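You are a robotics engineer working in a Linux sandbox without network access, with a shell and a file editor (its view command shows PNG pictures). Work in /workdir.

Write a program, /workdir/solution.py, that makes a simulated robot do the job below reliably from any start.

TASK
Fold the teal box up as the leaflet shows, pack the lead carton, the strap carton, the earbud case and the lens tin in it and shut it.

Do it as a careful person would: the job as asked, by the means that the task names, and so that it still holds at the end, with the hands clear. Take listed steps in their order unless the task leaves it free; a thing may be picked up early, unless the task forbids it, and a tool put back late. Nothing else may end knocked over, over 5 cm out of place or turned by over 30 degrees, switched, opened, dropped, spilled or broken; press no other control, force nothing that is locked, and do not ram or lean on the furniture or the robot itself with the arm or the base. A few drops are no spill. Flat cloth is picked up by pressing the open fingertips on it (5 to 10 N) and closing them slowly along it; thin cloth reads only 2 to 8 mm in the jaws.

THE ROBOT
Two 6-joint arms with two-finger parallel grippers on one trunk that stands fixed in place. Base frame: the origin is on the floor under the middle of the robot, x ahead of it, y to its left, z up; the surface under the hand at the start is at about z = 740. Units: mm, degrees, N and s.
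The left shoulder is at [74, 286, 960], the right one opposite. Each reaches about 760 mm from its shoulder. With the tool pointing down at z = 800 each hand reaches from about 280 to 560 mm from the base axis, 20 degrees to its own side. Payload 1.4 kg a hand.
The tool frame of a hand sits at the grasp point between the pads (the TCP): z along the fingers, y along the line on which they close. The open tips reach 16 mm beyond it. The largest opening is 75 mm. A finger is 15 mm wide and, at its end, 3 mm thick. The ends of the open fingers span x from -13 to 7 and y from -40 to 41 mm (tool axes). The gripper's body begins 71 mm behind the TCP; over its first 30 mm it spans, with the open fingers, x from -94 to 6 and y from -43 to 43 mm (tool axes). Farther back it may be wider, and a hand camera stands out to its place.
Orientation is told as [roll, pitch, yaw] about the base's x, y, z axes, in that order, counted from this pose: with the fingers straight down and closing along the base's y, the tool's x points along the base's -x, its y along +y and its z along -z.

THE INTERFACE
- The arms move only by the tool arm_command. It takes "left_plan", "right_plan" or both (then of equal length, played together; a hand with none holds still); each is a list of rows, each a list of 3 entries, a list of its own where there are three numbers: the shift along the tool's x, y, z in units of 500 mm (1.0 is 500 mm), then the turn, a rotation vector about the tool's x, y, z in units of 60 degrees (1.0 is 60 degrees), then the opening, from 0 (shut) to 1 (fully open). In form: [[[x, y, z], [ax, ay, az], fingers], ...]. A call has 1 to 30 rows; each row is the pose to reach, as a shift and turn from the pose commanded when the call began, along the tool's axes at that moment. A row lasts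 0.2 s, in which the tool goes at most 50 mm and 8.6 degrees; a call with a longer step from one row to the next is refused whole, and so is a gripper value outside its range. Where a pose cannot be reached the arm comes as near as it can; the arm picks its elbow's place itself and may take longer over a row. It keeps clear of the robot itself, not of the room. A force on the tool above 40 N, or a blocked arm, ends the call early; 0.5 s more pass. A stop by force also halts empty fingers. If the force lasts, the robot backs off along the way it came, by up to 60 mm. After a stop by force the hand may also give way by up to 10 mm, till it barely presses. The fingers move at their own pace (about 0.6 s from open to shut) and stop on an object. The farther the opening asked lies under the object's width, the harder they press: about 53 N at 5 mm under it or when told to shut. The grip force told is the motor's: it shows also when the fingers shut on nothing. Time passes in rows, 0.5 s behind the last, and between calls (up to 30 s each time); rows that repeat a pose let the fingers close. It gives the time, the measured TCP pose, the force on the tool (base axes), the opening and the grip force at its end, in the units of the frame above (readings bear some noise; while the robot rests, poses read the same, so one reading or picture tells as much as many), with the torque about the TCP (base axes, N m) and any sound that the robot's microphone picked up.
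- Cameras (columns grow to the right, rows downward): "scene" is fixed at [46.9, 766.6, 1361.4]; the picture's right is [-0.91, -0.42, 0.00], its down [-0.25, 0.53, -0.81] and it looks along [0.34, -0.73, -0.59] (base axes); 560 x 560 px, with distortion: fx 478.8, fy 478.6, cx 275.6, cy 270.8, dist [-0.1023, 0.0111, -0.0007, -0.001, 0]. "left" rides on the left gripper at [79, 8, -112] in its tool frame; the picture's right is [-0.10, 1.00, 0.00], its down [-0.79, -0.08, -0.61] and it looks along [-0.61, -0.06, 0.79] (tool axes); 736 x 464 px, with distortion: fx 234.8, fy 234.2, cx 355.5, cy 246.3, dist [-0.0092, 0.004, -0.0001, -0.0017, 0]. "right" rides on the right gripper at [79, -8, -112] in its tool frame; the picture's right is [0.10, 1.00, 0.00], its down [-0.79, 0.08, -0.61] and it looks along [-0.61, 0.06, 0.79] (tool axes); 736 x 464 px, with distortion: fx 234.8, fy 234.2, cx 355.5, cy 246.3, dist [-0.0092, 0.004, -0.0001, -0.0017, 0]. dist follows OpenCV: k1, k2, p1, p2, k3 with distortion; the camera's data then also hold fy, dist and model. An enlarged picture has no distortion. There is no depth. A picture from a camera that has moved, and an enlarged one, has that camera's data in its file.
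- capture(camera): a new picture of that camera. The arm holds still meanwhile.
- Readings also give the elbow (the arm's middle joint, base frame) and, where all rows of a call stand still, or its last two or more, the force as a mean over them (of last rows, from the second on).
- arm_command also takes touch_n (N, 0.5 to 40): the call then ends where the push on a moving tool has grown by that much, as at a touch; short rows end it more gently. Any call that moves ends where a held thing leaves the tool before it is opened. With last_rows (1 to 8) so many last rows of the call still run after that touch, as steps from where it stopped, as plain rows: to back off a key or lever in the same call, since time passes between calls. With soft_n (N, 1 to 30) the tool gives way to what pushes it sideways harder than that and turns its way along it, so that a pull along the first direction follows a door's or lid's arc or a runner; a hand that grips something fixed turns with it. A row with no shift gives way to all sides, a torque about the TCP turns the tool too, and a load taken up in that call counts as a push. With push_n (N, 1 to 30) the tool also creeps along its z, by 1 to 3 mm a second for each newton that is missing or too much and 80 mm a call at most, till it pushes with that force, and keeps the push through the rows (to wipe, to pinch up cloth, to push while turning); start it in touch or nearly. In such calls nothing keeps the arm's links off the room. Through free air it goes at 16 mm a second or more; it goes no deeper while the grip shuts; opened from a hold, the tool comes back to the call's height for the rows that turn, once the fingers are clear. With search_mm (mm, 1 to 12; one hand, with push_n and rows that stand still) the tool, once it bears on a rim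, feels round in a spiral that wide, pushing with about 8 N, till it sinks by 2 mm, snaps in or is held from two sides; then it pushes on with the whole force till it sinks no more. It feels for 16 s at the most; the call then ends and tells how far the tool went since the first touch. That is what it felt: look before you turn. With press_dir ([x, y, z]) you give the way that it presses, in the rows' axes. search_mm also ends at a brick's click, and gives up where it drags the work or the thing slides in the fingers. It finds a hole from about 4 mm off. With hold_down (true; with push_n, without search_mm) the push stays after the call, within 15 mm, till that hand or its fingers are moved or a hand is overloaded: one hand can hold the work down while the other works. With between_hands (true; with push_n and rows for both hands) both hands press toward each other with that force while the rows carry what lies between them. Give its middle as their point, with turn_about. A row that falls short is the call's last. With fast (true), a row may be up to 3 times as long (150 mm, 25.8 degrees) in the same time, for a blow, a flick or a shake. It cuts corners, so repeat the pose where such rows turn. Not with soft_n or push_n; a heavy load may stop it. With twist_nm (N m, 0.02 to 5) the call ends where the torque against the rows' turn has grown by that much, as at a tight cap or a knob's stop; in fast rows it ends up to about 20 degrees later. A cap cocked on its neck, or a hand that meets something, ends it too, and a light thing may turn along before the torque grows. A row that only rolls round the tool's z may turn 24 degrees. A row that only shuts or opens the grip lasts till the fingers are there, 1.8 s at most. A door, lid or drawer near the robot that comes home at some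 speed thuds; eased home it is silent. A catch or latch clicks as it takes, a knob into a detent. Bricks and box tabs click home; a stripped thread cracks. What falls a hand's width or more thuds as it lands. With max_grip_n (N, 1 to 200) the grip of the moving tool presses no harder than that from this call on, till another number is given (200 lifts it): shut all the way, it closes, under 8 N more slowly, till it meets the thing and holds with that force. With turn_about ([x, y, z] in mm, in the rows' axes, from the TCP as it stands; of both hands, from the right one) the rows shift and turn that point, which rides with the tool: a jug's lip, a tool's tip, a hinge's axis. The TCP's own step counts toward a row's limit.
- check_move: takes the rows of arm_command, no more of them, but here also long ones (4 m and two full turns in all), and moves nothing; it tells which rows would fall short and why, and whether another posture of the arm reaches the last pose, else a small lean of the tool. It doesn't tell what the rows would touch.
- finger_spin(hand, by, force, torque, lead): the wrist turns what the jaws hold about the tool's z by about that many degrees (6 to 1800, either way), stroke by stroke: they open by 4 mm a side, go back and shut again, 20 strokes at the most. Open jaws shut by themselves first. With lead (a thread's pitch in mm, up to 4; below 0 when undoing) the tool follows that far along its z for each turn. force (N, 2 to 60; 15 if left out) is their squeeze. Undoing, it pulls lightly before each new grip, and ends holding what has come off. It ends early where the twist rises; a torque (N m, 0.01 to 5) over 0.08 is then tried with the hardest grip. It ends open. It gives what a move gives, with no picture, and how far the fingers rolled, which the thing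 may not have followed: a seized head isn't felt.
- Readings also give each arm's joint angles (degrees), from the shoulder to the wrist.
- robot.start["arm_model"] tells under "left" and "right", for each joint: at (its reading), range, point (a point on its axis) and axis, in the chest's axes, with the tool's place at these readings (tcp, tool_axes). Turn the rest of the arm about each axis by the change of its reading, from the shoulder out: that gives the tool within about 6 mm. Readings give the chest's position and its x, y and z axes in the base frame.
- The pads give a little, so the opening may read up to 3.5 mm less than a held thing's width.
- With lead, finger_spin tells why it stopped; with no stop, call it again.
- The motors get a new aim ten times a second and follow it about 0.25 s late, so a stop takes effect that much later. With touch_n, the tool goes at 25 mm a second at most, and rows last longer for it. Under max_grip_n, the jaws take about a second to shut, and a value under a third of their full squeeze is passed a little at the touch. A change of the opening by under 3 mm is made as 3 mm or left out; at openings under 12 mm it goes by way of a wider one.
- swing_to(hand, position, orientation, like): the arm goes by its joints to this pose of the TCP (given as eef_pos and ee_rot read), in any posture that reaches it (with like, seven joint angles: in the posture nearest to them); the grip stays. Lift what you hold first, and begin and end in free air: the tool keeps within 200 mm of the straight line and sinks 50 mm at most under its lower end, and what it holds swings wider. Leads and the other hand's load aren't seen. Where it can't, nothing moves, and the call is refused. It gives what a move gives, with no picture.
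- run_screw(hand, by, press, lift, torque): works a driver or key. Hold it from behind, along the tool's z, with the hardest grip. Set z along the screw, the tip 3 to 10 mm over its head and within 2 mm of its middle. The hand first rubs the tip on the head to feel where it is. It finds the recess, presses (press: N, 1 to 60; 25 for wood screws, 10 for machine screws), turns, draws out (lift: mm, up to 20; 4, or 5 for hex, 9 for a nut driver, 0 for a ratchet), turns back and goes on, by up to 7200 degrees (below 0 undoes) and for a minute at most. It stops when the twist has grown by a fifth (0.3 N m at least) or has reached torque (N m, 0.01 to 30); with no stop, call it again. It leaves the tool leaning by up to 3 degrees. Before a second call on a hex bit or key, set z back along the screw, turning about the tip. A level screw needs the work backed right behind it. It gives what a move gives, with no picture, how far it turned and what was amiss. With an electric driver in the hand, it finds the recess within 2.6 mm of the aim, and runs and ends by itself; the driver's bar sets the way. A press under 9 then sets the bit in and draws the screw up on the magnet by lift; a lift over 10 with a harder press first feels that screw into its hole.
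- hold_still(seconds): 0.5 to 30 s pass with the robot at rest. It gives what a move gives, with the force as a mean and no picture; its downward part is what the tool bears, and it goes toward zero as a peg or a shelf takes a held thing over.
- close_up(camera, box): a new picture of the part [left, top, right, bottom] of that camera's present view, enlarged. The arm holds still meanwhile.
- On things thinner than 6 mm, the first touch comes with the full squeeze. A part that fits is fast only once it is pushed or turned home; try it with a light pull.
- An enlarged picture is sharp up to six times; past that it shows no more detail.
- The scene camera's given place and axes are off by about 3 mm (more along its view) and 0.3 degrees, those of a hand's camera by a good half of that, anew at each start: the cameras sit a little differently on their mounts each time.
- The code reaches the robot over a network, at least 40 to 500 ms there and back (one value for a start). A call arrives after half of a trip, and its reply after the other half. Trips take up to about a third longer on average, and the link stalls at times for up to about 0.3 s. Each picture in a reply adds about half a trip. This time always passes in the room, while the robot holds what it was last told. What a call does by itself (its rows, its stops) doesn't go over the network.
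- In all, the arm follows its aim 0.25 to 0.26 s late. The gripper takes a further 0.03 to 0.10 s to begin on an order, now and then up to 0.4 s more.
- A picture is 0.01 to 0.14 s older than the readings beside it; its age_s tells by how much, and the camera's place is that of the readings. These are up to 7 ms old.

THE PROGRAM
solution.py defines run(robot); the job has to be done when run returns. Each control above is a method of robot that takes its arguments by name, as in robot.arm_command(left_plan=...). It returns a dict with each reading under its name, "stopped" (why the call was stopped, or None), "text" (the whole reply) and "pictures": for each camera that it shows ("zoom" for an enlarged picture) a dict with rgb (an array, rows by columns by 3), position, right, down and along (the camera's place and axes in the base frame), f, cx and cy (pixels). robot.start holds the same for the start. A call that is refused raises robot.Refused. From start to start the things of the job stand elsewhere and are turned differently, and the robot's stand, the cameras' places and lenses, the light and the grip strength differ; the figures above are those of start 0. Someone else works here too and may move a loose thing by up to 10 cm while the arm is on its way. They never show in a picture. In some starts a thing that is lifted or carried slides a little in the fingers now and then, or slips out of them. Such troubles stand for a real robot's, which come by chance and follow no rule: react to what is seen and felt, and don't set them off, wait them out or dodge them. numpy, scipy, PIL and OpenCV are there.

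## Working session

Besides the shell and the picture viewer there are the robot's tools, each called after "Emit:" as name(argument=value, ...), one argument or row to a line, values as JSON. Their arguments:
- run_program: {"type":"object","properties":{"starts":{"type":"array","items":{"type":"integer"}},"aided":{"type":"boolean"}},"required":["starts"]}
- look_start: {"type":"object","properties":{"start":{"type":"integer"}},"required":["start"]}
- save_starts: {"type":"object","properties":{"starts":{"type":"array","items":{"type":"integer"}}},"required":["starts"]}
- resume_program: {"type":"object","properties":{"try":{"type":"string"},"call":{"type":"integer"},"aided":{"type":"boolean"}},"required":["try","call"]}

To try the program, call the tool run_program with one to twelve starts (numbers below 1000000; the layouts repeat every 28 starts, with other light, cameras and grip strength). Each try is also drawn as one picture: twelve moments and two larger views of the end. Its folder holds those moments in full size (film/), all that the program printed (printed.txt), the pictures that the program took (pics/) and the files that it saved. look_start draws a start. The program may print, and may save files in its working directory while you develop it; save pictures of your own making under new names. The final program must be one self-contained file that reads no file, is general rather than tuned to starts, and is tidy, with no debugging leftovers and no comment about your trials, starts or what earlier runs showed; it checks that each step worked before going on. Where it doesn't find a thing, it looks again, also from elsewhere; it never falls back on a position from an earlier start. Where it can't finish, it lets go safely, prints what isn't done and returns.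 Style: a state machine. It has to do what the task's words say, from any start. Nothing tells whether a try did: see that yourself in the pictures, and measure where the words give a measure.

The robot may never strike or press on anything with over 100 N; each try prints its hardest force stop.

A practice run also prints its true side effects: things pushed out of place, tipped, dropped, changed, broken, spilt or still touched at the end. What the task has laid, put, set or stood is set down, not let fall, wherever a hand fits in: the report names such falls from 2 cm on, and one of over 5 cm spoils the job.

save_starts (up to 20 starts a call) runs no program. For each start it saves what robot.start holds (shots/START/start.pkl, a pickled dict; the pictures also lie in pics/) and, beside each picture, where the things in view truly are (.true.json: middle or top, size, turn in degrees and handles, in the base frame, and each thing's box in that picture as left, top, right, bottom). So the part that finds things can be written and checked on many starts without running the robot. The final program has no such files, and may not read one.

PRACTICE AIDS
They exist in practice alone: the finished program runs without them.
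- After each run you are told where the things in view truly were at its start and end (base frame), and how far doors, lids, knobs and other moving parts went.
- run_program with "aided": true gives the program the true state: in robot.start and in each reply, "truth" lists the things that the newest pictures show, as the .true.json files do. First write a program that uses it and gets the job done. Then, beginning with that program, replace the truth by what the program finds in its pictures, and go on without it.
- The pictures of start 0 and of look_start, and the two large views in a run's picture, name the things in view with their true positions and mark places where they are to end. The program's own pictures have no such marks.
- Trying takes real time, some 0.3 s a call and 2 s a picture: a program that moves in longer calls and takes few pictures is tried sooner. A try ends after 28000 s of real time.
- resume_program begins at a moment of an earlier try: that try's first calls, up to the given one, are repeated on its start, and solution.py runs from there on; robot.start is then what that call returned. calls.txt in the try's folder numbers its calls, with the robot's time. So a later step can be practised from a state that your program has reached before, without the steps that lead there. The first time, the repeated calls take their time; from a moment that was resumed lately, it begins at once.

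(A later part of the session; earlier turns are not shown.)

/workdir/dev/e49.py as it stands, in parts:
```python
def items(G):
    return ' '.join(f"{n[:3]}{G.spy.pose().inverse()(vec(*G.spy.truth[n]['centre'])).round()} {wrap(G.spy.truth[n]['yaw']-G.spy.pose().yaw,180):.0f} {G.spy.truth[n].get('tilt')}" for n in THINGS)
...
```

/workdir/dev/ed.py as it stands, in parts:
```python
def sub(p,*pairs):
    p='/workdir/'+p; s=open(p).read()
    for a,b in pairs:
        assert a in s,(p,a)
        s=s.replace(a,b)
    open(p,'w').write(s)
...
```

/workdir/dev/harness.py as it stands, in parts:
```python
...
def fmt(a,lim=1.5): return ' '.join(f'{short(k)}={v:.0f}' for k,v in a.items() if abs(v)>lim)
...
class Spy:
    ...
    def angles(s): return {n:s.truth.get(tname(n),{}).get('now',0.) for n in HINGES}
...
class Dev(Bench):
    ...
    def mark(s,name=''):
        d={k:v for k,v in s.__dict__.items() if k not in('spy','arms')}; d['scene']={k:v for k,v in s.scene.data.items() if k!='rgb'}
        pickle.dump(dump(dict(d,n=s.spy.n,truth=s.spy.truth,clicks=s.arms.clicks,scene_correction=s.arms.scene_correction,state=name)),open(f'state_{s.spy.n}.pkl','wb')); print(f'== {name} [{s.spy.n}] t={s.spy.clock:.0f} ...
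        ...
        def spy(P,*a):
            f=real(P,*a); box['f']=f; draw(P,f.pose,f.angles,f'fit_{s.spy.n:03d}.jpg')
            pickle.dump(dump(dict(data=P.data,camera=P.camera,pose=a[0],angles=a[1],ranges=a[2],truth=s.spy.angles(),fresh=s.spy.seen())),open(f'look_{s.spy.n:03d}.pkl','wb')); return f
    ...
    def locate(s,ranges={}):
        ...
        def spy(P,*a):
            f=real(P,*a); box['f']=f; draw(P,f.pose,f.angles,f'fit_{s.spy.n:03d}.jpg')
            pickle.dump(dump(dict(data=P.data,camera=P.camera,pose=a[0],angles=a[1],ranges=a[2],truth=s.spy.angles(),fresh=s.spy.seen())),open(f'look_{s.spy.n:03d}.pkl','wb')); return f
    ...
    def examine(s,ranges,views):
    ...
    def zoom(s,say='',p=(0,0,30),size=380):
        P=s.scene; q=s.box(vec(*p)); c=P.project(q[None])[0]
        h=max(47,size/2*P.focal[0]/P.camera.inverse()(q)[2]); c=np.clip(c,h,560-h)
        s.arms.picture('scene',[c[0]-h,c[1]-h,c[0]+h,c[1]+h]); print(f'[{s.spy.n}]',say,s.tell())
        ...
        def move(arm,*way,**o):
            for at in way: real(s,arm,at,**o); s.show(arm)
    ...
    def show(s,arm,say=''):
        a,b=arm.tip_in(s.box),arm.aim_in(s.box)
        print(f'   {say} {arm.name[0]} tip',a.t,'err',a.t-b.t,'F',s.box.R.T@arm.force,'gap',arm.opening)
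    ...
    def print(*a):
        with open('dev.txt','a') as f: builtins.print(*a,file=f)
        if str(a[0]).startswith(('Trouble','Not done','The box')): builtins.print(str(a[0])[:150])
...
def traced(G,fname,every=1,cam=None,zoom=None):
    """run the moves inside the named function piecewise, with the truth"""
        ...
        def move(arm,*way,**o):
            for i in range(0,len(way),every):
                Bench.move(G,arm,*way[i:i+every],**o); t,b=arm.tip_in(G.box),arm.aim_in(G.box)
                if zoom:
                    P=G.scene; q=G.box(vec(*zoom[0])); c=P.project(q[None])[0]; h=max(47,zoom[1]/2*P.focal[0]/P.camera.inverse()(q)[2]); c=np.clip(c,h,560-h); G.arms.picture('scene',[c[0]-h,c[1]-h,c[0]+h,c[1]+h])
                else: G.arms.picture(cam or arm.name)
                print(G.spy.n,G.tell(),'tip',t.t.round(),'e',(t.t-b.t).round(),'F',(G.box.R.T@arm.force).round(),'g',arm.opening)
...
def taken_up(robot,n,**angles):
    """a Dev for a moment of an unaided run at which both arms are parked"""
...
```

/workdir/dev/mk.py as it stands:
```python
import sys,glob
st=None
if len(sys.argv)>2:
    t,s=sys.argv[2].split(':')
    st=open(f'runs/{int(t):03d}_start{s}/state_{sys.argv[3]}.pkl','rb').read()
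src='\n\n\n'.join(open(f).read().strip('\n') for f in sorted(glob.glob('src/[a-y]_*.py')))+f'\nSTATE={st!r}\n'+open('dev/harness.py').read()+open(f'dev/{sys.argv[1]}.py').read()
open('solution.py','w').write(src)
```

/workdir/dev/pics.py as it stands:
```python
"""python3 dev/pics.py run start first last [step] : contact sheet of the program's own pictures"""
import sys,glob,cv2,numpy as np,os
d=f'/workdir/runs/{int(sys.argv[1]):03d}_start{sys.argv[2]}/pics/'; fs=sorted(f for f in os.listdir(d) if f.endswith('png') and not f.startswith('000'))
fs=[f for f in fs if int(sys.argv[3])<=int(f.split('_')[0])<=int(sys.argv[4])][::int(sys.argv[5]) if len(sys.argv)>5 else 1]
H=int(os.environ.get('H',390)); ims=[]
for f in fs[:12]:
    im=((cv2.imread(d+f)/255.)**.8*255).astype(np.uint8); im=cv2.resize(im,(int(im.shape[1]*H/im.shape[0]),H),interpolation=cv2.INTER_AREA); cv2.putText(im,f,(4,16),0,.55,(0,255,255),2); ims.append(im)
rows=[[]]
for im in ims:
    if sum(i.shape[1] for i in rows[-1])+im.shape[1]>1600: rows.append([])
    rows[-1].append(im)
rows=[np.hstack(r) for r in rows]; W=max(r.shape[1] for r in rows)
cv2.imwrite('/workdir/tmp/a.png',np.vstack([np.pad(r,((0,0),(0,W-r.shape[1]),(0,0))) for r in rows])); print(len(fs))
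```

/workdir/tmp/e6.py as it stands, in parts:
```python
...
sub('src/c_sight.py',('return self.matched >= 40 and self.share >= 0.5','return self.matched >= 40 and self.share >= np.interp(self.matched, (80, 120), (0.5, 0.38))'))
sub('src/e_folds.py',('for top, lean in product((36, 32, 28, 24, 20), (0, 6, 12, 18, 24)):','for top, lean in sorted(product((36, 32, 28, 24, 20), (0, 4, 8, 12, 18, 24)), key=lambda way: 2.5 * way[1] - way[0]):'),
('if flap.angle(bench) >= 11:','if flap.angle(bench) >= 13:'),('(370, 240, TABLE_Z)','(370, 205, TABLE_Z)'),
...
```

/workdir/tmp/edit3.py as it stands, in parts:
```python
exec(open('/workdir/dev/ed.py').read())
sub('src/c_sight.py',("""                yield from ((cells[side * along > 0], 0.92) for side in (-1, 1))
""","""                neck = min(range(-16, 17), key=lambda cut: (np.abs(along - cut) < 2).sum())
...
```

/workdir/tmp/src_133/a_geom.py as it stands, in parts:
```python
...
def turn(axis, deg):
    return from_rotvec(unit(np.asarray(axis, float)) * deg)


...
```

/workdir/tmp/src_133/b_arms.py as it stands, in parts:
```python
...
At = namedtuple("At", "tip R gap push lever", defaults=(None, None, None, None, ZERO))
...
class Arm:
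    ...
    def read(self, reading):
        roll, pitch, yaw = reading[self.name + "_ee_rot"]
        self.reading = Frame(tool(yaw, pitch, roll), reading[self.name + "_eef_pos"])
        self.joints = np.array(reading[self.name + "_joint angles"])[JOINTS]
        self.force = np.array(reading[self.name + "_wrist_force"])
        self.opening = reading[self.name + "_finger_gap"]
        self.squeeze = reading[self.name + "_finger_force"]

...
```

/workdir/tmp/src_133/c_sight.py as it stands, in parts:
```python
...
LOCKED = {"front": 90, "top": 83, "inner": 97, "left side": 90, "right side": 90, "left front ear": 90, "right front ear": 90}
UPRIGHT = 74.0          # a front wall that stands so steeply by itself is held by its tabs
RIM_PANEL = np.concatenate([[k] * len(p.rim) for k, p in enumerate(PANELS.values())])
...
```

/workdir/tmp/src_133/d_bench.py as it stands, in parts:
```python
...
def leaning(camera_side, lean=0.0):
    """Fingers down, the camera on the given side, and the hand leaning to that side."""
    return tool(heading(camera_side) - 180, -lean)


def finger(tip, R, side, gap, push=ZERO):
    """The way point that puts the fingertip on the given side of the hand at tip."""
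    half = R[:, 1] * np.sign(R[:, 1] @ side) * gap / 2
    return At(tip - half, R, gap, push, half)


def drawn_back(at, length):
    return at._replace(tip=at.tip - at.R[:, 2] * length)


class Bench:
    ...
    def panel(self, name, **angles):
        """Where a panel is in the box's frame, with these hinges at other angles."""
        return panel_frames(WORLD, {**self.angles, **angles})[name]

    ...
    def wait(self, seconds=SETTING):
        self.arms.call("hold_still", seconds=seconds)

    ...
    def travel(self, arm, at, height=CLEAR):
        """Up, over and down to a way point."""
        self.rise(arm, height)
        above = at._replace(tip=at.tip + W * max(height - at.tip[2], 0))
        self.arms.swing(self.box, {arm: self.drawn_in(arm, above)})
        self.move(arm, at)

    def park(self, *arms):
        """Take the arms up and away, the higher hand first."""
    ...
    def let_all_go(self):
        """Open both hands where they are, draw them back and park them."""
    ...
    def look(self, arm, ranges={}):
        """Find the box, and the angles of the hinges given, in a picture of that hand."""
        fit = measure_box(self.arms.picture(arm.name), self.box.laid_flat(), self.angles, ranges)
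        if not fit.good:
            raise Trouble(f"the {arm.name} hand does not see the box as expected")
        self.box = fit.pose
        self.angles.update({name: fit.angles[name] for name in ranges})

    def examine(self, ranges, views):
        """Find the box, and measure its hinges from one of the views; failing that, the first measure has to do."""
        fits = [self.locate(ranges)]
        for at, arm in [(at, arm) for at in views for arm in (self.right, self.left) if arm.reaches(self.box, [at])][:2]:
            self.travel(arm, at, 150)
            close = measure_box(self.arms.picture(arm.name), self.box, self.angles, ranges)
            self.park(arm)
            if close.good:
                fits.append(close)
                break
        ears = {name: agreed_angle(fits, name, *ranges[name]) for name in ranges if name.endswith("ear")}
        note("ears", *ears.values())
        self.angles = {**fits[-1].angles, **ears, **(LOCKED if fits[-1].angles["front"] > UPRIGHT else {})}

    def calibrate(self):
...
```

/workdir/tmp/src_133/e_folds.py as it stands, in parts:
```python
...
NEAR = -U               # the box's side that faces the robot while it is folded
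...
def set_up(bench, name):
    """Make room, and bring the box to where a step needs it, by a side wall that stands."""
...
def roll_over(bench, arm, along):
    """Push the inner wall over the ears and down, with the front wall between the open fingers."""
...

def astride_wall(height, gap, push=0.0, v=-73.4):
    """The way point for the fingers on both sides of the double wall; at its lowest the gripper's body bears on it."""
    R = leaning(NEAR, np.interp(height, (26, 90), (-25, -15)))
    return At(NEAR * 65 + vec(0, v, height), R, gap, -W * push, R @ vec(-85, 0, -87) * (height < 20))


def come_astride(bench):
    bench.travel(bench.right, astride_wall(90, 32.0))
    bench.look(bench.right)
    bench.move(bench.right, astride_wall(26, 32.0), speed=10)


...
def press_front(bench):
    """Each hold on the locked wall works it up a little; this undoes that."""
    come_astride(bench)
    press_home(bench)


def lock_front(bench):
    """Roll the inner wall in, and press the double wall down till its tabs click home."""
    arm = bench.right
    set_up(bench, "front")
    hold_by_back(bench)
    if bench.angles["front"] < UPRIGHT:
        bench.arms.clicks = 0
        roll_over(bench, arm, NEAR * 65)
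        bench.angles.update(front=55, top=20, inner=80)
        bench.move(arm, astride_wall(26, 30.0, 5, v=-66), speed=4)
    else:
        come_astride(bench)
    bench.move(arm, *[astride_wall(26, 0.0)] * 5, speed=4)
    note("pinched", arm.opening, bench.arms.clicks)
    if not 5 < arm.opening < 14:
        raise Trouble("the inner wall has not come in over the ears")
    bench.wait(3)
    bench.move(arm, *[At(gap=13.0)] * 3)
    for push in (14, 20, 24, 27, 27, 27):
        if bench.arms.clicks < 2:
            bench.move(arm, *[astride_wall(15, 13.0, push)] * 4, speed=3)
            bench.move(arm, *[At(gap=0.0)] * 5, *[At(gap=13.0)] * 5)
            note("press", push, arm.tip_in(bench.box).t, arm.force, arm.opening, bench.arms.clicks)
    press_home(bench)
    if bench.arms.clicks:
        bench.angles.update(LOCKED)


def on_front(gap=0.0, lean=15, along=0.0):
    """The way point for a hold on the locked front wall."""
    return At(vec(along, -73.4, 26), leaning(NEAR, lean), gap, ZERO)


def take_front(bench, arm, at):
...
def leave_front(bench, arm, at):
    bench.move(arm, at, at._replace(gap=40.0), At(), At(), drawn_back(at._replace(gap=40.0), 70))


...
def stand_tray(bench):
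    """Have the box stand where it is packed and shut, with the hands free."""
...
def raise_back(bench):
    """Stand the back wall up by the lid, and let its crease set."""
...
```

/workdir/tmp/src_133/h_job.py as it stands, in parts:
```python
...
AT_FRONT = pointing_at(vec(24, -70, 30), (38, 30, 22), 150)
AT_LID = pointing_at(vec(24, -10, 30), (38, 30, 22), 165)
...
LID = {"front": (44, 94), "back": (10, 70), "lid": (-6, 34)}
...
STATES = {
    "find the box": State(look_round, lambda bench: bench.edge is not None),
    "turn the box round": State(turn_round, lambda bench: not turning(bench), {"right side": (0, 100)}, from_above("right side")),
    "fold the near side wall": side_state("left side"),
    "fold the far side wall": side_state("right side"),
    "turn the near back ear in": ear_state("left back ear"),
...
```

Emit:
resume_program(
  try="133_start137",
  call=527,
  aided=true,
)

```text
start 137: the program ran to its end; ended at 1590 s after 46 calls; force stops 1, the hardest at 40 N; side effects: none; picture: runs/135_start137/film.png
truly, at the start (base frame, mm): teal box middle [491.0, 51.0, 741.0], turned 2.0 degrees; lead carton middle [540.0, -238.0, 750.0], turned -154.0 degrees; teal box inside top [491.0, 53.0, 743.0], turned 2.0 degrees; strap carton middle [730.0, -163.0, 748.0], turned -172.0 degrees; earbud case middle [435.0, -252.0, 750.0], turned -78.0 degrees; lens tin middle [680.0, -246.0, 749.0], turned -39.0 degrees; teal box left side middle [368.0, 47.0, 741.0], turned to 0.0 degrees (shut 90.0, open 0.0); teal box left back ear middle [364.0, 150.0, 741.0], turned to 0.0 degrees (shut 90.0, open 0.0); teal box left front ear middle [371.0, -55.0, 741.0], turned to -0.0 degrees (shut 90.0, open 0.0); teal box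 left lid wing middle [372.0, 252.0, 741.0], turned to 0.0 degrees (shut 90.0, open 0.0); teal box back wall middle [487.0, 154.0, 741.0], turned to -0.0 degrees (shut 90.0, open 0.0); teal box inner wall middle [496.0, -112.0, 741.0], turned to -0.0 degrees (shut 90.0, open 0.0); teal box front wall middle [494.0, -52.0, 741.0], turned to -0.0 degrees (shut 90.0, open 0.0); teal box lid middle [484.0, 252.0, 741.0], turned to 0.0 degrees (shut 90.0, open 0.0); teal box wall top middle [495.0, -82.0, 741.0], turned to -0.0 degrees (shut 90.0, open 0.0); teal box right side middle [614.0, 55.0, 741.0], turned to 0.0 degrees (shut 90.0, open 0.0)
truly, at the end (base frame, mm): teal box middle [510.0, -48.0, 741.0], turned 14.0 degrees; lead carton middle [540.0, -238.0, 750.0], turned -154.0 degrees; strap carton middle [730.0, -163.0, 748.0], turned -172.0 degrees; earbud case middle [391.0, -252.0, 750.0], turned -178.0 degrees; lens tin middle [680.0, -246.0, 749.0], turned -39.0 degrees
truly, parts that move: teal box left side turns from 90 (shut) to 0 (open) degrees: 0 at the start, 0 to 157.3 on the way, 89.4 at the end; teal box left back ear turns from 90 (shut) to 0 (open) degrees: 0 at the start, -58.2 to 151.8 on the way, 89.3 at the end; teal box left front ear turns from 90 (shut) to 0 (open) degrees: -0 at the start, -58 to 151 on the way, 89.6 at the end; teal box left lid wing turns from 90 (shut) to 0 (open) degrees: 0 at the start, 0 to 151 on the way, 89.1 at the end; teal box back wall turns from 90 (shut) to 0 (open) degrees: -0 at the start, -8.9 to 90.5 on the way, 43.1 at the end; teal box inner wall turns from 90 (shut) to 0 (open) degrees: -0 at the start, -0.1 to 133.6 on the way, 108.7 at the end; teal box front wall turns from 90 (shut)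 to 0 (open) degrees: -0 at the start, -2.7 to 90.6 on the way, 89.8 at the end; teal box lid turns from 90 (shut) to 0 (open) degrees: 0 at the start, -0.9 to 20.3 on the way, 5.6 at the end
[532] S 0.92 [414 -43] 1 err [-4.  6.] -2 front=88 back=44 lid=6 | off 
[535] V 284 0.91 front=88/90 back=43/43 lid=7/8 top=83/72 | off top=-11 inner=10
     ears
== fold the near wing [536] t=1525
[537] before  [427 -32 741] 3.0 
    r tip [-134.2  -62.2  828.2] err [-9.6 -8.3  7. ] F [-0.5  0.8 -1.5] gap 0.0
[543] open front=90 top=72 inner=107 [427 -32 741] 3.0 
    r tip [  3.8 -70.2  28.4] err [3.8 3.2 2.4] F [-0.9 -0.4 -1.9] gap 39.9
[545] shut front=90 top=72 inner=108 [427 -32 742] 3.0 
    r tip [  4.4 -70.   28.5] err [4.4 3.4 2.5] F [-0.3  0.3 -0.8] gap 8.6
[548] carried front=90 top=72 inner=108 [509 -50 744] 14.0 1
    r tip [  0.2 -72.1  28. ] err [0.2 1.3 2. ] F [-4.8 -0.8 -0.6] gap 8.6
[550] down front=90 top=72 inner=108 [508 -49 743] 14.0 1
    r tip [ -0.5 -70.9  23.3] err [-0.5  2.5 -2.7] F [-0.8 -0.8  7.9] gap 8.6
[555] wing taken front=90 top=72 inner=108 [509 -49 742] 15.0 
    r tip [  0.2 -71.5  22.6] err [ 0.2  1.9 -3.4] F [ 0.4  0.7 10.6] gap 8.2
     left wing 15.1 152.0 -15.0
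     twisted 2.0 -1.1
[562] twisted front=90 top=72 inner=108 [510 -48 741] 14.0 
    r tip [  0.7 -71.1  21.8] err [ 0.7  2.3 -4.2] F [-3.2  0.   9.9] gap 8.2
[565] left parked front=90 top=72 inner=108 [510 -48 741] 14.0 
    r tip [  0.7 -71.2  21.8] err [ 0.7  2.3 -4.2] F [-3.4 -0.   9.1] gap 8.2
[567] no push front=90 top=72 inner=108 [510 -48 741] 14.0 
    r tip [  1.9 -71.3  24.8] err [ 1.9  2.1 -1.2] F [-3.3 -0.6  1.2] gap 8.2
[569] opened front=90 top=70 inner=109 [510 -48 741] 14.0 
    r tip [  2.  -71.4  24.9] err [ 2.   2.  -1.1] F [-0.5 -0.7 -0.5] gap 40.3
[573] off  [510 -48 741] 14.0 
    r tip [-230.6   -0.8  831.9] err [-16.   -7.2  10.7] F [-0.1  0.6 -0.3] gap 40.3
== after [573] t=1590
```

```bash
cd /workdir && cat > dev/e65.py <<'E'
def run(robot):
    global SHOWN
    G=taken_up(robot,527,back=40,lid=8,**{k:v for k,v in LOCKED.items()}); G.back_set=True; G.pinches=2
    SHOWN=['front','top','inner']
    G.examine(LID,AT_LID); arm=G.right
    def z(say):
        G.zoom(say,(0,-73,30),260); G.show(arm)
    come_astride(G); z('astride')
    G.move(arm, At(gap=17.0), At(), astride_wall(15, 17.0, 24), speed=3); z('pressing')
    G.wait(3); G.move(arm, astride_wall(22, 17.0), At(gap=26.0), At(), astride_wall(90, 26.0)); z('pressed')
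    for k in range(3):
        take_front(G,arm,on_front()); G.zoom('held',(0,-73,30),260)
        leave_front(G,arm,on_front()); G.zoom('left',(0,-73,30),260)
    press_front(G); G.zoom('pressed',(0,-73,30),260)
    G.park(arm)
    G.angles.update(back=43)
    raise_back(G); G.zoom('raised',(0,-73,30),260)
    G.park(arm); G.locate()
    for k in range(12):
        take_front(G,arm,on_front())
        G.move(arm,on_front()._replace(tip=on_front().tip+W*6))
        G.move(arm,on_front())
        leave_front(G,arm,on_front()); G.zoom('left',(0,-73,30),260)
        if G.spy.angles()['front']<80: break
    G.park(arm); G.mark('after')
E
python3 dev/mk.py e65 133:137 0
```

```text
(no output)
```

Emit:
resume_program(
  try="133_start137",
  call=527,
  aided=true,
)

```text
start 137: the program ran to its end; ended at 1804 s after 219 calls; force stops 0; side effects: none; picture: runs/136_start137/film.png
truly, at the start (base frame, mm): teal box middle [491.0, 51.0, 741.0], turned 2.0 degrees; lead carton middle [540.0, -238.0, 750.0], turned -154.0 degrees; teal box inside top [491.0, 53.0, 743.0], turned 2.0 degrees; strap carton middle [730.0, -163.0, 748.0], turned -172.0 degrees; earbud case middle [435.0, -252.0, 750.0], turned -78.0 degrees; lens tin middle [680.0, -246.0, 749.0], turned -39.0 degrees; teal box left side middle [368.0, 47.0, 741.0], turned to 0.0 degrees (shut 90.0, open 0.0); teal box left back ear middle [364.0, 150.0, 741.0], turned to 0.0 degrees (shut 90.0, open 0.0); teal box left front ear middle [371.0, -55.0, 741.0], turned to -0.0 degrees (shut 90.0, open 0.0); teal box left lid wing middle [372.0, 252.0, 741.0], turned to 0.0 degrees (shut 90.0, open 0.0); teal box back wall middle [487.0, 154.0, 741.0], turned to -0.0 degrees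 (shut 90.0, open 0.0); teal box inner wall middle [496.0, -112.0, 741.0], turned to -0.0 degrees (shut 90.0, open 0.0); teal box front wall middle [494.0, -52.0, 741.0], turned to -0.0 degrees (shut 90.0, open 0.0); teal box lid middle [484.0, 252.0, 741.0], turned to 0.0 degrees (shut 90.0, open 0.0); teal box wall top middle [495.0, -82.0, 741.0], turned to -0.0 degrees (shut 90.0, open 0.0); teal box right side middle [614.0, 55.0, 741.0], turned to 0.0 degrees (shut 90.0, open 0.0)
truly, at the end (base frame, mm): teal box middle [398.0, -20.0, 741.0], turned 6.0 degrees; lead carton middle [540.0, -238.0, 750.0], turned -154.0 degrees; teal box inside top [398.0, -18.0, 743.0], turned 6.0 degrees; strap carton middle [730.0, -163.0, 748.0], turned -172.0 degrees; earbud case middle [391.0, -252.0, 750.0], turned -178.0 degrees; lens tin middle [680.0, -246.0, 749.0], turned -39.0 degrees
truly, parts that move: teal box left side turns from 90 (shut) to 0 (open) degrees: 0 at the start, 0 to 89.4 on the way, 88.6 at the end; teal box left back ear turns from 90 (shut) to 0 (open) degrees: 0 at the start, 0 to 90.1 on the way, 88.7 at the end; teal box left front ear turns from 90 (shut) to 0 (open) degrees: -0 at the start, -0 to 90 on the way, 89.6 at the end; teal box left lid wing turns from 90 (shut) to 0 (open) degrees: 0 at the start, 0 to 0.1 on the way, 0.1 at the end; teal box back wall turns from 90 (shut) to 0 (open) degrees: -0 at the start, -0 to 90.5 on the way, 37.9 at the end; teal box inner wall turns from 90 (shut) to 0 (open) degrees: -0 at the start, -0 to 109 on the way, 109 at the end; teal box front wall turns from 90 (shut) to 0 (open) degrees: -0 at the start, -0 to 90.5 on the way, 89.8 at the end; teal box lid turns from 90 (shut) to 0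 (open) degrees: 0 at the start, 0 to 22.1 on the way, 8.9 at the end
[532] S 0.94 [414 -43] 1 err [-4.  6.] -2 front=88 back=44 lid=6 | off 
[535] V 288 0.91 front=88/90 back=44/43 lid=7/8 top=83/72 | off top=-11 inner=10
     ears
[542] astride front=90 top=72 inner=107 [427 -32 741] 3.0 
    r tip [-63.8 -72.2  26.3] err [1.2 1.2 0.3] F [-5.1 -2.1 -0. ] gap 32.0
[544] pressing front=90 top=86 inner=94 [427 -32 741] 3.0 
    r tip [-64.4 -71.7  17.2] err [0.6 1.7 2.2] F [-1.8 -0.  25.3] gap 17.2
[547] pressed front=90 top=85 inner=94 [428 -47 766] 7.0 19
    r tip [-65.7 -72.8  89.2] err [-0.7  0.6 -0.8] F [3.5 0.6 0.3] gap 26.1
[555] held front=90 top=85 inner=95 [428 -50 742] 7.0 
[557] left front=90 top=83 inner=96 [428 -50 741] 7.0 
[565] held front=90 top=83 inner=97 [428 -47 742] 8.0 
[567] left front=90 top=82 inner=98 [428 -47 741] 8.0 
[575] held front=90 top=81 inner=99 [428 -45 741] 8.0 
[577] left front=90 top=80 inner=99 [428 -45 741] 8.0 
[586] pressed front=90 top=85 inner=94 [432 -62 770] 13.0 22
     seen earb 0.98 stra 0.96 lens 0.94 lead 0.93
     seen earb 0.98 stra 0.96 lens 0.94 lead 0.93
[609] raised front=90 top=84 inner=96 [430 -31 741] 1.0 
[613] S 0.82 [417 -43] -1 err [-4.  5.] -2  | off 
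[623] left front=90 top=82 inner=97 [427 -32 741] 1.0 
[634] left front=90 top=81 inner=98 [425 -30 741] 1.0 
[645] left front=90 top=80 inner=100 [423 -29 741] 2.0 
[656] left front=90 top=78 inner=101 [420 -27 741] 2.0 
[667] left front=90 top=77 inner=102 [419 -26 741] 3.0 
[678] left front=90 top=76 inner=103 [417 -25 741] 3.0 
[689] left front=90 top=75 inner=104 [412 -27 741] 3.0 
[700] left front=90 top=74 inner=105 [409 -25 741] 4.0 
[711] left front=90 top=74 inner=106 [405 -24 741] 4.0 
[722] left front=90 top=73 inner=106 [403 -23 741] 5.0 
[733] left front=90 top=72 inner=107 [399 -22 741] 5.0 
[744] left front=90 top=70 inner=109 [398 -20 741] 6.0 
== after [746] t=1804
```

```bash
cd /workdir && ls runs/136_start137/pics | grep png | head -30 | tr '\n' ' '; H=420 python3 dev/pics.py 136 137 0 590
```

```text
590_scene.png 591_scene.png 592_zoom.png 595_right.png 600_right.png 602_zoom.png 604_zoom.png 607_zoom.png 611_right.png 615_zoom.png 617_zoom.png 621_right.png 625_zoom.png 627_zoom.png 631_right.png 635_zoom.png 637_zoom.png 641_right.png 647_zoom.png 650_zoom.png 653_right.png 670_zoom.png 673_scene.png 674_zoom.png 677_right.png 684_zoom.png 688_right.png 695_zoom.png 699_right.png 706_zoom.png 1
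```

```bash
cd /workdir && H=420 python3 dev/pics.py 136 137 600 650
```

```text
16
```

View /workdir/tmp/a.png

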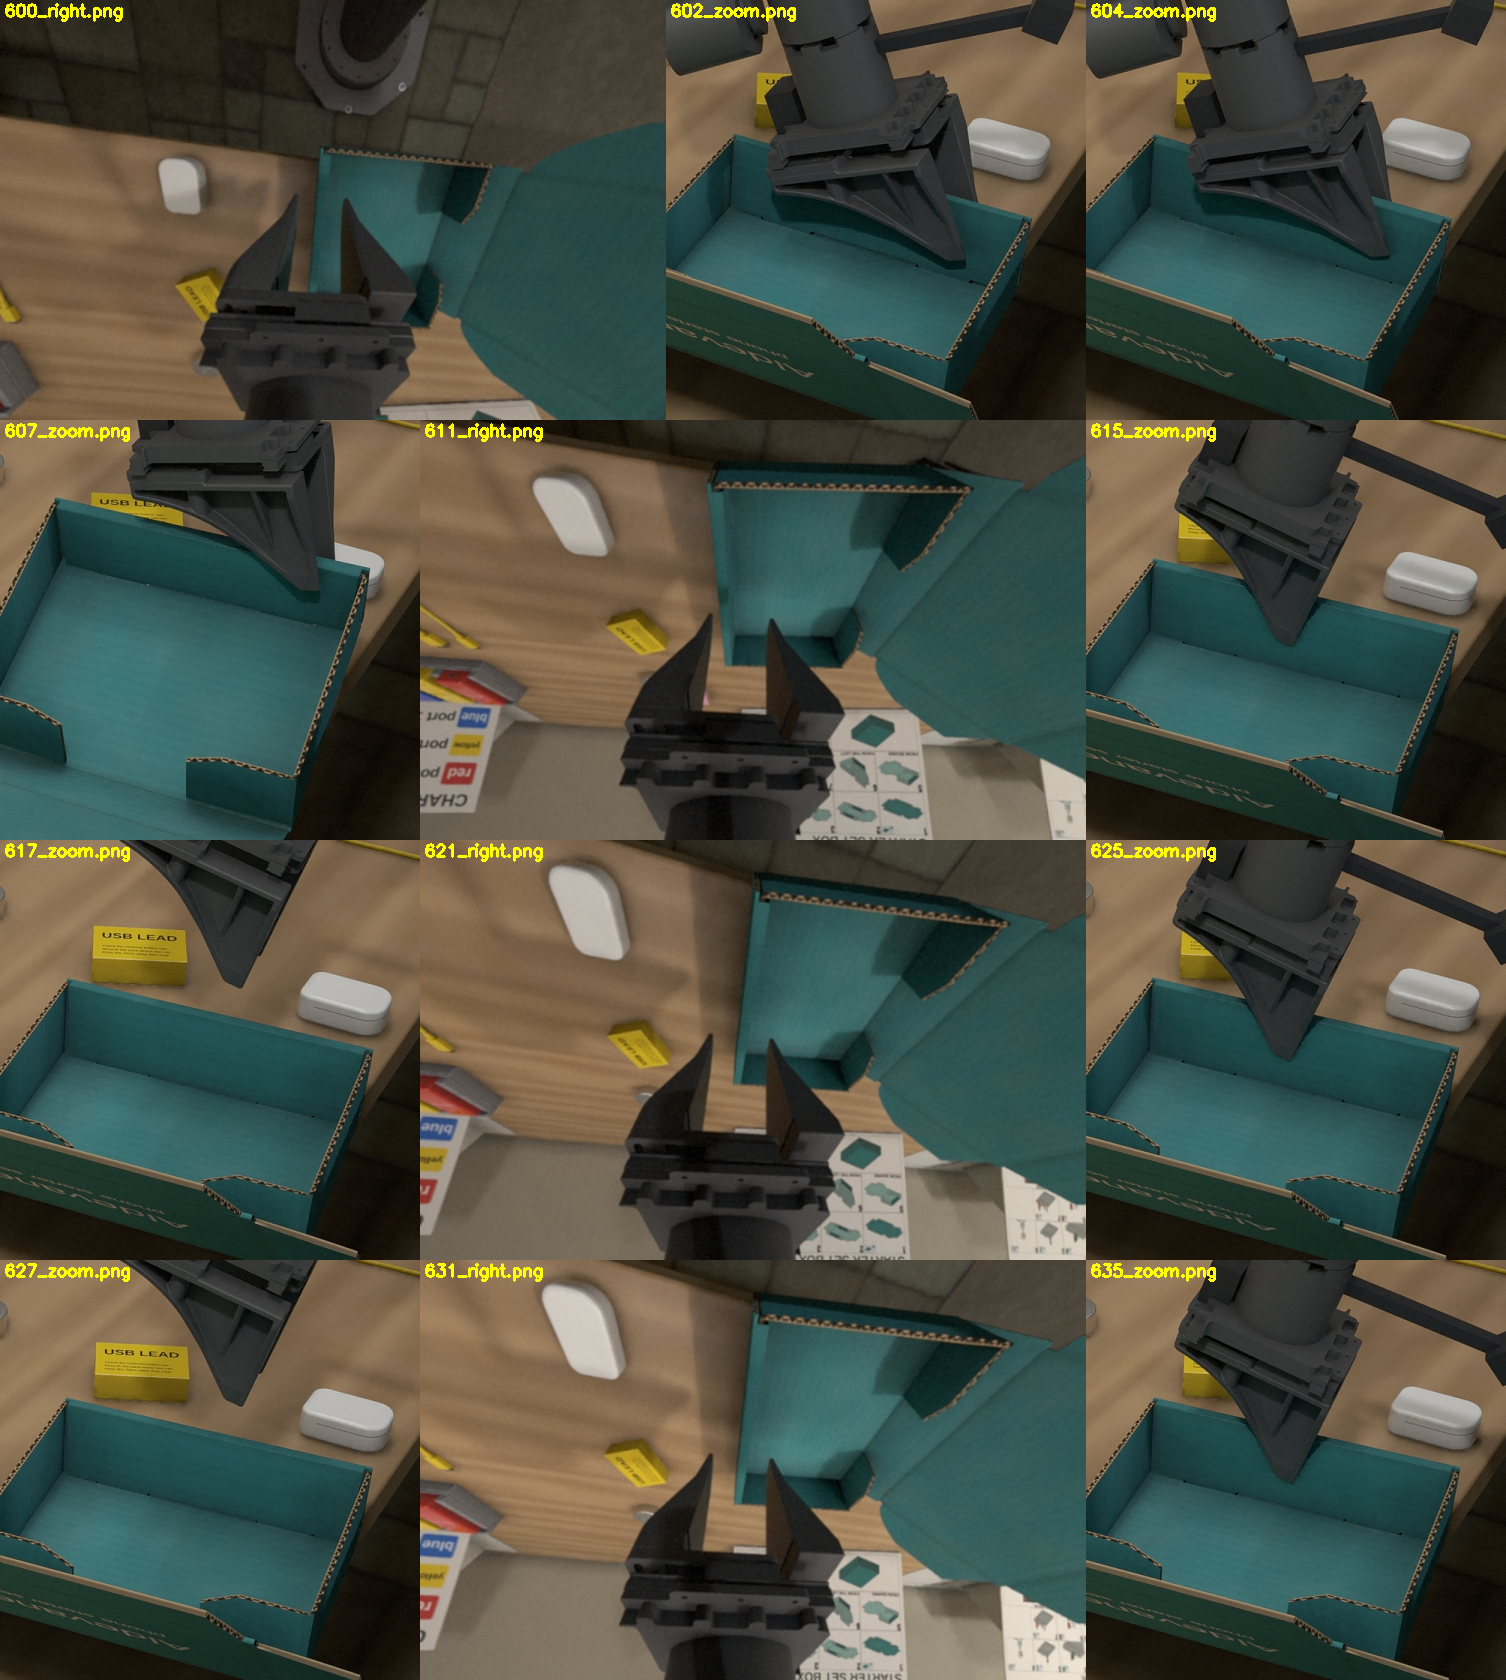

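```bash
cd /workdir && cat > dev/e66.py <<'E'
def run(robot):
    global SHOWN
    G=taken_up(robot,527,back=40,lid=8,**{k:v for k,v in LOCKED.items()}); G.back_set=True; G.pinches=2
    SHOWN=['front','top','inner']
    G.examine(LID,AT_LID); arm=G.right
    for k in range(12):
        take_front(G,arm,on_front())
        leave_front(G,arm,on_front()); G.zoom('left',(0,-73,30),260)
        if G.spy.angles()['front']<80: break
    G.park(arm); G.examine(LID,AT_LID); print(fmt(G.angles))
    set_up(G,'front'); G.park(G.left); G.mark('lock the front wall')
    traced(G,'roll_over',1,zoom=((0,-73,30),260))
    try: lock_front(G)
    except Trouble as t:
        print(t); G.zoom('failed',(0,-73,30),260); G.let_all_go()
    G.examine(STATES['lock the front wall'].ranges,AT_FRONT); print(fmt(G.angles)); G.mark('after')
E
python3 dev/mk.py e66 133:137 0
```

```text
(no output)
```

Emit:
resume_program(
  try="133_start137",
  call=527,
  aided=true,
)

```text
start 137: the program ran to its end; ended at 1693 s after 96 calls; force stops 0; side effects: none; picture: runs/137_start137/film.png
truly, at the start (base frame, mm): teal box middle [491.0, 51.0, 741.0], turned 2.0 degrees; lead carton middle [540.0, -238.0, 750.0], turned -154.0 degrees; teal box inside top [491.0, 53.0, 743.0], turned 2.0 degrees; strap carton middle [730.0, -163.0, 748.0], turned -172.0 degrees; earbud case middle [435.0, -252.0, 750.0], turned -78.0 degrees; lens tin middle [680.0, -246.0, 749.0], turned -39.0 degrees; teal box left side middle [368.0, 47.0, 741.0], turned to 0.0 degrees (shut 90.0, open 0.0); teal box left back ear middle [364.0, 150.0, 741.0], turned to 0.0 degrees (shut 90.0, open 0.0); teal box left front ear middle [371.0, -55.0, 741.0], turned to -0.0 degrees (shut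 90.0, open 0.0); teal box left lid wing middle [372.0, 252.0, 741.0], turned to 0.0 degrees (shut 90.0, open 0.0); teal box back wall middle [487.0, 154.0, 741.0], turned to -0.0 degrees (shut 90.0, open 0.0); teal box inner wall middle [496.0, -112.0, 741.0], turned to -0.0 degrees (shut 90.0, open 0.0); teal box front wall middle [494.0, -52.0, 741.0], turned to -0.0 degrees (shut 90.0, open 0.0); teal box lid middle [484.0, 252.0, 741.0], turned to 0.0 degrees (shut 90.0, open 0.0); teal box wall top middle [495.0, -82.0, 741.0], turned to -0.0 degrees (shut 90.0, open 0.0); teal box right side middle [614.0, 55.0, 741.0], turned to 0.0 degrees (shut 90.0, open 0.0)
truly, at the end (base frame, mm): teal box middle [402.0, 22.0, 741.0], turned -6.0 degrees; lead carton middle [540.0, -238.0, 750.0], turned -154.0 degrees; teal box inside top [402.0, 24.0, 743.0], turned -6.0 degrees; strap carton middle [730.0, -163.0, 748.0], turned -172.0 degrees; earbud case middle [391.0, -252.0, 750.0], turned -178.0 degrees; lens tin middle [680.0, -246.0, 749.0], turned -39.0 degrees
truly, parts that move: teal box left side turns from 90 (shut) to 0 (open) degrees: 0 at the start, 0 to 92 on the way, 91.9 at the end; teal box left back ear turns from 90 (shut) to 0 (open) degrees: 0 at the start, 0 to 89.4 on the way, 88.9 at the end; teal box left front ear turns from 90 (shut) to 0 (open) degrees: -0 at the start, -0 to 125.6 on the way, 88.8 at the end; teal box left lid wing turns from 90 (shut) to 0 (open) degrees: 0 at the start, 0 to 0.1 on the way, 0.1 at the end; teal box back wall turns from 90 (shut) to 0 (open) degrees: -0 at the start, -0 to 43 on the way, 39.3 at the end; teal box inner wall turns from 90 (shut) to 0 (open) degrees: -0 at the start, -0 to 110.2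 on the way, 73.3 at the end; teal box front wall turns from 90 (shut) to 0 (open) degrees: -0 at the start, -0 to 90 on the way, 52 at the end; teal box lid turns from 90 (shut) to 0 (open) degrees: 0 at the start, 0 to 7.6 on the way, 6.7 at the end
[532] S 0.94 [414 -43] 1 err [-4.  6.] -2 front=88 back=44 lid=6 | off 
[535] V 291 0.92 front=88/90 back=43/43 lid=7/8 top=83/72 | off top=-11 inner=10
     ears
[544] left front=90 top=70 inner=109 [427 -33 741] 3.0 
[553] left front=59 top=47 inner=69 [417 -38 760] 0.0 14
[557] S 0.66 [403 -49] -2 err [-3.  7.] -1 front=50 back=39 lid=7 | off 
[560] V 298 0.72 front=49/52 back=38/40 lid=9/7 top=83/47 | off top=-36 inner=-28
     ears
front=49 top=83 inner=97 back=38 lid=9 LS=90 LFE=90 LBE=91 RS=90 RFE=90 RBE=90
     seen earb 0.99 stra 0.96 lens 0.94 lead 0.90
     seen earb 0.99 stra 0.96 lens 0.94 lead 0.90
[576] S 0.70 [391  10] -8 err [-5.  6.] -2  | off 
== lock the front wall [576] t=1598
     sight 90.4 100.0 0.2 1.8 5.5
     sight 91.6 100.0 0.8 0.8 -1.5
     sight 96.4 100.0 0.5 4.2 0.0
     sight 73.3 100.0 0.5 -1.0 7.5
     seen earb 0.99 lead 0.96 stra 0.96 lens 0.94
     seen earb 0.99 lead 0.96 stra 0.96 lens 0.94
586 front=59 top=43 inner=77 [404  22 741] -6.0  tip [-72. -79.  38.] e [-7.  7. 34.] F [ 1. -7. 16.] g 56.4
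[587] r 64 0.51  | true front=59 top=43 inner=77 [404  22 741] -6.0 
589 front=60 top=43 inner=77 [404  22 741] -6.0  tip [-69. -87.  43.] e [-4. 15. 23.] F [1. 1. 6.] g 56.8
592 front=60 top=43 inner=77 [403  22 741] -6.0  tip [-67. -89.  40.] e [-2. 22. 29.] F [-1.  0. 12.] g 56.8
594 front=60 top=43 inner=77 [403  22 741] -6.0  tip [-69. -88.  41.] e [-4. 19. 28.] F [-2. -3. 11.] g 56.8
596 front=60 top=43 inner=77 [403  22 741] -6.0  tip [-69. -88.  41.] e [-4. 14. 28.] F [-2. -3. 11.] g 56.8
598 front=60 top=43 inner=77 [403  22 741] -6.0  tip [-70. -88.  41.] e [-5. 11. 28.] F [-2. -4. 12.] g 56.8
600 front=60 top=43 inner=77 [403  22 741] -6.0  tip [-70. -88.  41.] e [-5.  9. 29.] F [-2. -3. 14.] g 56.8
602 front=60 top=43 inner=77 [403  22 741] -6.0  tip [-70. -87.  44.] e [-5.  9. 29.] F [-1. -2. 12.] g 51.2
604 front=63 top=30 inner=90 [403  22 741] -6.0  tip [-70. -86.  47.] e [-5.  7. 30.] F [-2. -2. 13.] g 48.5
606 front=64 top=31 inner=88 [403  22 741] -6.0  tip [-70. -89.  52.] e [-5.  1. 33.] F [ 1.  0. 15.] g 41.9
     pinched 0.0 0
the inner wall has not come in over the ears
[609] failed front=60 top=41 inner=79 [403  22 741] -6.0 
[619] S 0.88 [389  13] -8 err [-6.  8.] -2 front=53 inner=96 | off 
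[622] V 283 0.87 front=55/52 inner=99/73 top=20/41 | off top=22
     ears
front=55 top=20 inner=99 back=37 lid=9 flap=2 LS=92 LW=2 LFE=90 LBE=93 RS=92 RFE=90 RBE=91
== after [623] t=1693
```

```bash
cd /workdir && cat > dev/e66.py <<'E'
def run(robot):
    global SHOWN
    G=taken_up(robot,527,back=40,lid=8,**{k:v for k,v in LOCKED.items()}); G.back_set=True; G.pinches=2
    SHOWN=['front','top','inner','left front ear','right front ear']
    G.examine(LID,AT_LID); arm=G.right
    for k in range(12):
        take_front(G,arm,on_front())
        leave_front(G,arm,on_front()); G.zoom('left',(0,-73,30),260)
        if G.spy.angles()['front']<80: break
    G.park(arm); G.examine(LID,AT_LID)
    G.angles.update(top=47,inner=65)
    set_up(G,'front'); G.park(G.left); 
    G.examine(STATES['lock the front wall'].ranges,AT_FRONT); print(fmt(G.angles))
    G.mark('lock the front wall')
    traced(G,'lock_front',1,zoom=((0,-73,30),260))
    try: lock_front(G)
    except Trouble as t:
        print(t); G.zoom('failed',(0,-73,30),260); G.let_all_go()
    G.examine(STATES['lock the front wall'].ranges,AT_FRONT); print(fmt(G.angles)); G.mark('after')
E
python3 dev/mk.py e66 133:137 0
```

```text
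(no output)
```

Emit:
resume_program(
  try="133_start137",
  call=527,
  aided=true,
)

```text
start 137: the program ran to its end; ended at 1734 s after 126 calls; force stops 0; side effects: none; picture: runs/138_start137/film.png
truly, at the start (base frame, mm): teal box middle [491.0, 51.0, 741.0], turned 2.0 degrees; lead carton middle [540.0, -238.0, 750.0], turned -154.0 degrees; teal box inside top [491.0, 53.0, 743.0], turned 2.0 degrees; strap carton middle [730.0, -163.0, 748.0], turned -172.0 degrees; earbud case middle [435.0, -252.0, 750.0], turned -78.0 degrees; lens tin middle [680.0, -246.0, 749.0], turned -39.0 degrees; teal box left side middle [368.0, 47.0, 741.0], turned to 0.0 degrees (shut 90.0, open 0.0); teal box left back ear middle [364.0, 150.0, 741.0], turned to 0.0 degrees (shut 90.0, open 0.0); teal box left front ear middle [371.0, -55.0, 741.0], turned to -0.0 degrees (shut 90.0, open 0.0); teal box left lid wing middle [372.0, 252.0, 741.0], turned to 0.0 degrees (shut 90.0, open 0.0); teal box back wall middle [487.0, 154.0, 741.0], turned to -0.0 degrees (shut 90.0, open 0.0); teal box inner wall middle [496.0, -112.0, 741.0], turned to -0.0 degrees (shut 90.0, open 0.0); teal box front wall middle [494.0, -52.0, 741.0], turned to -0.0 degrees (shut 90.0, open 0.0); teal box lid middle [484.0, 252.0, 741.0], turned to 0.0 degrees (shut 90.0, open 0.0); teal box wall top middle [495.0, -82.0, 741.0], turned to -0.0 degrees (shut 90.0, open 0.0); teal box right side middle [614.0, 55.0, 741.0], turned to 0.0 degrees (shut 90.0, open 0.0)
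truly, at the end (base frame, mm): teal box middle [402.0, 22.0, 741.0], turned -6.0 degrees; lead carton middle [540.0, -238.0, 750.0], turned -154.0 degrees; teal box inside top [402.0, 24.0, 743.0], turned -6.0 degrees; strap carton middle [730.0, -163.0, 748.0], turned -172.0 degrees; earbud case middle [391.0, -252.0, 750.0], turned -178.0 degrees; lens tin middle [680.0, -246.0, 749.0], turned -39.0 degrees
truly, parts that move: teal box left side turns from 90 (shut) to 0 (open) degrees: 0 at the start, 0 to 90.5 on the way, 90.4 at the end; teal box left back ear turns from 90 (shut) to 0 (open) degrees: 0 at the start, 0 to 89.4 on the way, 88.9 at the end; teal box left front ear turns from 90 (shut) to 0 (open) degrees: -0 at the start, -0 to 91.1 on the way, 88.5 at the end; teal box left lid wing turns from 90 (shut) to 0 (open) degrees: 0 at the start, 0 to 0.1 on the way, 0.1 at the end; teal box back wall turns from 90 (shut) to 0 (open) degrees: -0 at the start, -0 to 43 on the way, 39.6 at the end; teal box inner wall turns from 90 (shut) to 0 (open) degrees: -0 at the start, -0 to 109.5 on the way, 65.3 at the end; teal box front wall turns from 90 (shut) to 0 (open) degrees: -0 at the start, -0 to 90 on the way, 52.1 at the end; teal box lid turns from 90 (shut) to 0 (open) degrees: 0 at the start, 0 to 7.6 on the way, 6.8 at the end
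 F [1. 1. 4.] g 0.0
601 front=52 inner=69 LFE=88 RFE=88 [403  22 741] -6.0  tip [-2. 53. -0.] e [-2.  3. -5.] F [ 0. -0. 17.] g 0.0
603 front=52 inner=69 LFE=88 RFE=88 [403  22 741] -6.0  tip [-2. 55. -1.] e [-2.  5. -5.] F [-0.  1. 20.] g 0.0
606 front=52 top=47 inner=69 LFE=88 [403  22 741] -6.0  tip [-68. -83.  65.] e [-3. -2. -0.] F [ 0. -0.  1.] g 56.4
609 front=52 top=47 inner=69 LFE=88 [403  22 741] -6.0  tip [ -66. -103.   59.] e [-1. -1. -1.] F [ 2.  0. -1.] g 56.4
612 front=52 top=48 inner=70 LFE=88 [403  22 741] -6.0  tip [ -66. -101.   49.] e [-1. -0.  1.] F [ 1. -1.  2.] g 56.4
614 front=60 top=48 inner=70 LFE=88 [403  22 741] -6.0  tip [-65. -92.  47.] e [-0. -2.  1.] F [-3. -3.  2.] g 56.4
616 front=64 top=49 inner=71 LFE=88 [403  22 741] -6.0  tip [-65. -89.  46.] e [ -0. -10.   4.] F [-2. -6.  7.] g 56.1
618 front=70 top=48 inner=69 LFE=90 [403  22 741] -6.0  tip [-65. -82.  45.] e [ -0. -11.   7.] F [-2. -5.  8.] g 56.1
620 front=73 top=48 inner=68 LFE=89 [403  22 741] -6.0  tip [-65. -79.  44.] e [ -0. -12.   9.] F [-1. -5. 10.] g 56.4
622 front=75 top=48 inner=67 LFE=89 [403  22 741] -6.0  tip [-65. -77.  46.] e [ -0. -12.  10.] F [-1. -4. 10.] g 53.5
624 front=74 top=48 inner=68 LFE=89 [403  22 741] -6.0  tip [-65. -75.  49.] e [-0. -9. 17.] F [-1. -2. 11.] g 46.5
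626 front=72 top=49 inner=68 LFE=89 [403  22 741] -6.0  tip [-66. -74.  52.] e [-1. -4. 25.] F [ 1. -1. 15.] g 39.6
628 front=73 top=29 inner=90 LFE=89 [403  22 741] -6.0  tip [-63. -72.  54.] e [ 2. -6. 28.] F [ 1. -5. 16.] g 31.7
630 front=68 top=54 inner=65 LFE=89 [403  22 741] -6.0  tip [-63. -77.  59.] e [ 2. -3. 33.] F [ 5.  1. 13.] g 0.0
632 front=68 top=54 inner=65 LFE=89 [403  22 741] -6.0  tip [-63. -77.  59.] e [ 2. -3. 33.] F [ 6.  1. 12.] g 0.0
634 front=68 top=54 inner=65 LFE=89 [403  22 741] -6.0  tip [-63. -77.  59.] e [ 2. -3. 33.] F [ 6.  1. 12.] g 0.0
636 front=68 top=54 inner=65 LFE=88 [403  22 741] -6.0  tip [-63. -77.  59.] e [ 2. -3. 33.] F [ 5.  1. 11.] g 0.0
638 front=68 top=54 inner=65 LFE=88 [403  22 741] -6.0  tip [-63. -77.  59.] e [ 2. -4. 33.] F [ 5.  1. 12.] g 0.0
     pinched 0.0 0
the inner wall has not come in over the ears
[639] failed front=68 top=54 inner=65 LFE=88 [403  22 741] -6.0 
[649] S 0.93 [389  13] -8 err [-6.  8.] -2 front=55 inner=94 | off 
[652] V 280 0.86 front=56/52 inner=100/65 top=20/50 | off top=30
     ears
front=56 top=20 inner=100 back=37 lid=10 flap=3 LS=91 LW=5 LFE=90 LBE=94 RS=93 RFE=90 RBE=91
== after [653] t=1734
```

```bash
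cd /workdir && python3 - <<'E'
exec(open('/workdir/dev/ed.py').read())
sub('src/c_sight.py',('''UPRIGHT = 74.0 ''','''SPRUNG = {"top": 47, "inner": 65}       # a double wall that has come out of its slots
UPRIGHT = 74.0 '''))
sub('src/d_bench.py',('''        self.angles = {**fits[-1].angles, **ears, **(LOCKED if fits[-1].angles["front"] > UPRIGHT else {})}
''','''        wall = LOCKED if fits[-1].angles["front"] > UPRIGHT else SPRUNG if self.angles["front"] > UPRIGHT else {}
        self.angles = {**fits[-1].angles, **ears, **wall}
'''))
sub('src/e_folds.py',('''def astride_wall(''','''def roll_back(bench, arm, along):
    """The same for a wall whose creases have set: the outer finger stands it up before the inner one bears on it."""
    def behind(front, radius, tilt, gap, push, off=0.0):
        tip = bench.panel("front", front=front)(along + V * (-76.7 - radius) - W * off)
        return finger(tip, turn(U, tilt) @ leaning(NEAR, -10), -V, gap, V * push)

    first = behind(bench.angles["front"], 38, 38, 70, 0, 7)
    bench.travel(arm, drawn_back(first, 50))
    bench.look(arm)
    bench.move(arm, first)
    bench.move(arm, behind(72, 38, 30, 62, 2), behind(90, 38, 20, 52, 3.5), behind(90, 26, 0, 38, 3.5), speed=5, spin=3)


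def astride_wall('''),
('''        roll_over(bench, arm, NEAR * 65)
        bench.angles.update(front=55, top=20, inner=80)
''','''        (roll_over if bench.angles["top"] < 32 else roll_back)(bench, arm, NEAR * 65)
        bench.angles.update(front=55, top=min(bench.angles["top"] + 14, SPRUNG["top"]), inner=80)
'''),
('''astride_wall(22, 17.0), At(gap=26.0), At(), astride_wall(90, 26.0))''','''astride_wall(22, 17.0), At(gap=44.0), At(), astride_wall(90, 44.0))'''))
E
cat > dev/e66.py <<'E'
def run(robot):
    global SHOWN
    G=taken_up(robot,527,back=40,lid=8,**{k:v for k,v in LOCKED.items()}); G.back_set=True; G.pinches=2
    SHOWN=['front','top','inner']
    G.examine(LID,AT_LID); arm=G.right
    for k in range(12):
        take_front(G,arm,on_front())
        leave_front(G,arm,on_front()); G.zoom('left',(0,-73,30),260)
        if G.spy.angles()['front']<80: break
    G.park(arm); G.examine(LID,AT_LID); print(fmt(G.angles))
    traced(G,'roll_back',1,zoom=((0,-73,30),260))
    try: lock_front(G); G.zoom('done',(0,-73,30),260); G.park(G.left,G.right)
    except Trouble as t:
        print(t); G.zoom('failed',(0,-73,30),260); G.let_all_go()
    G.examine(STATES['lock the front wall'].ranges,AT_FRONT); print(fmt(G.angles),G.arms.clicks)
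    if G.angles['front']>UPRIGHT:
        G.pinches=1; stand_tray(G); G.zoom('stood',(0,-73,30),260)
        for k in range(2): press_front(G); G.zoom('pressed',(0,-73,30),260)
E
python3 dev/mk.py e66 133:137 0
```

```text
(no output)
```

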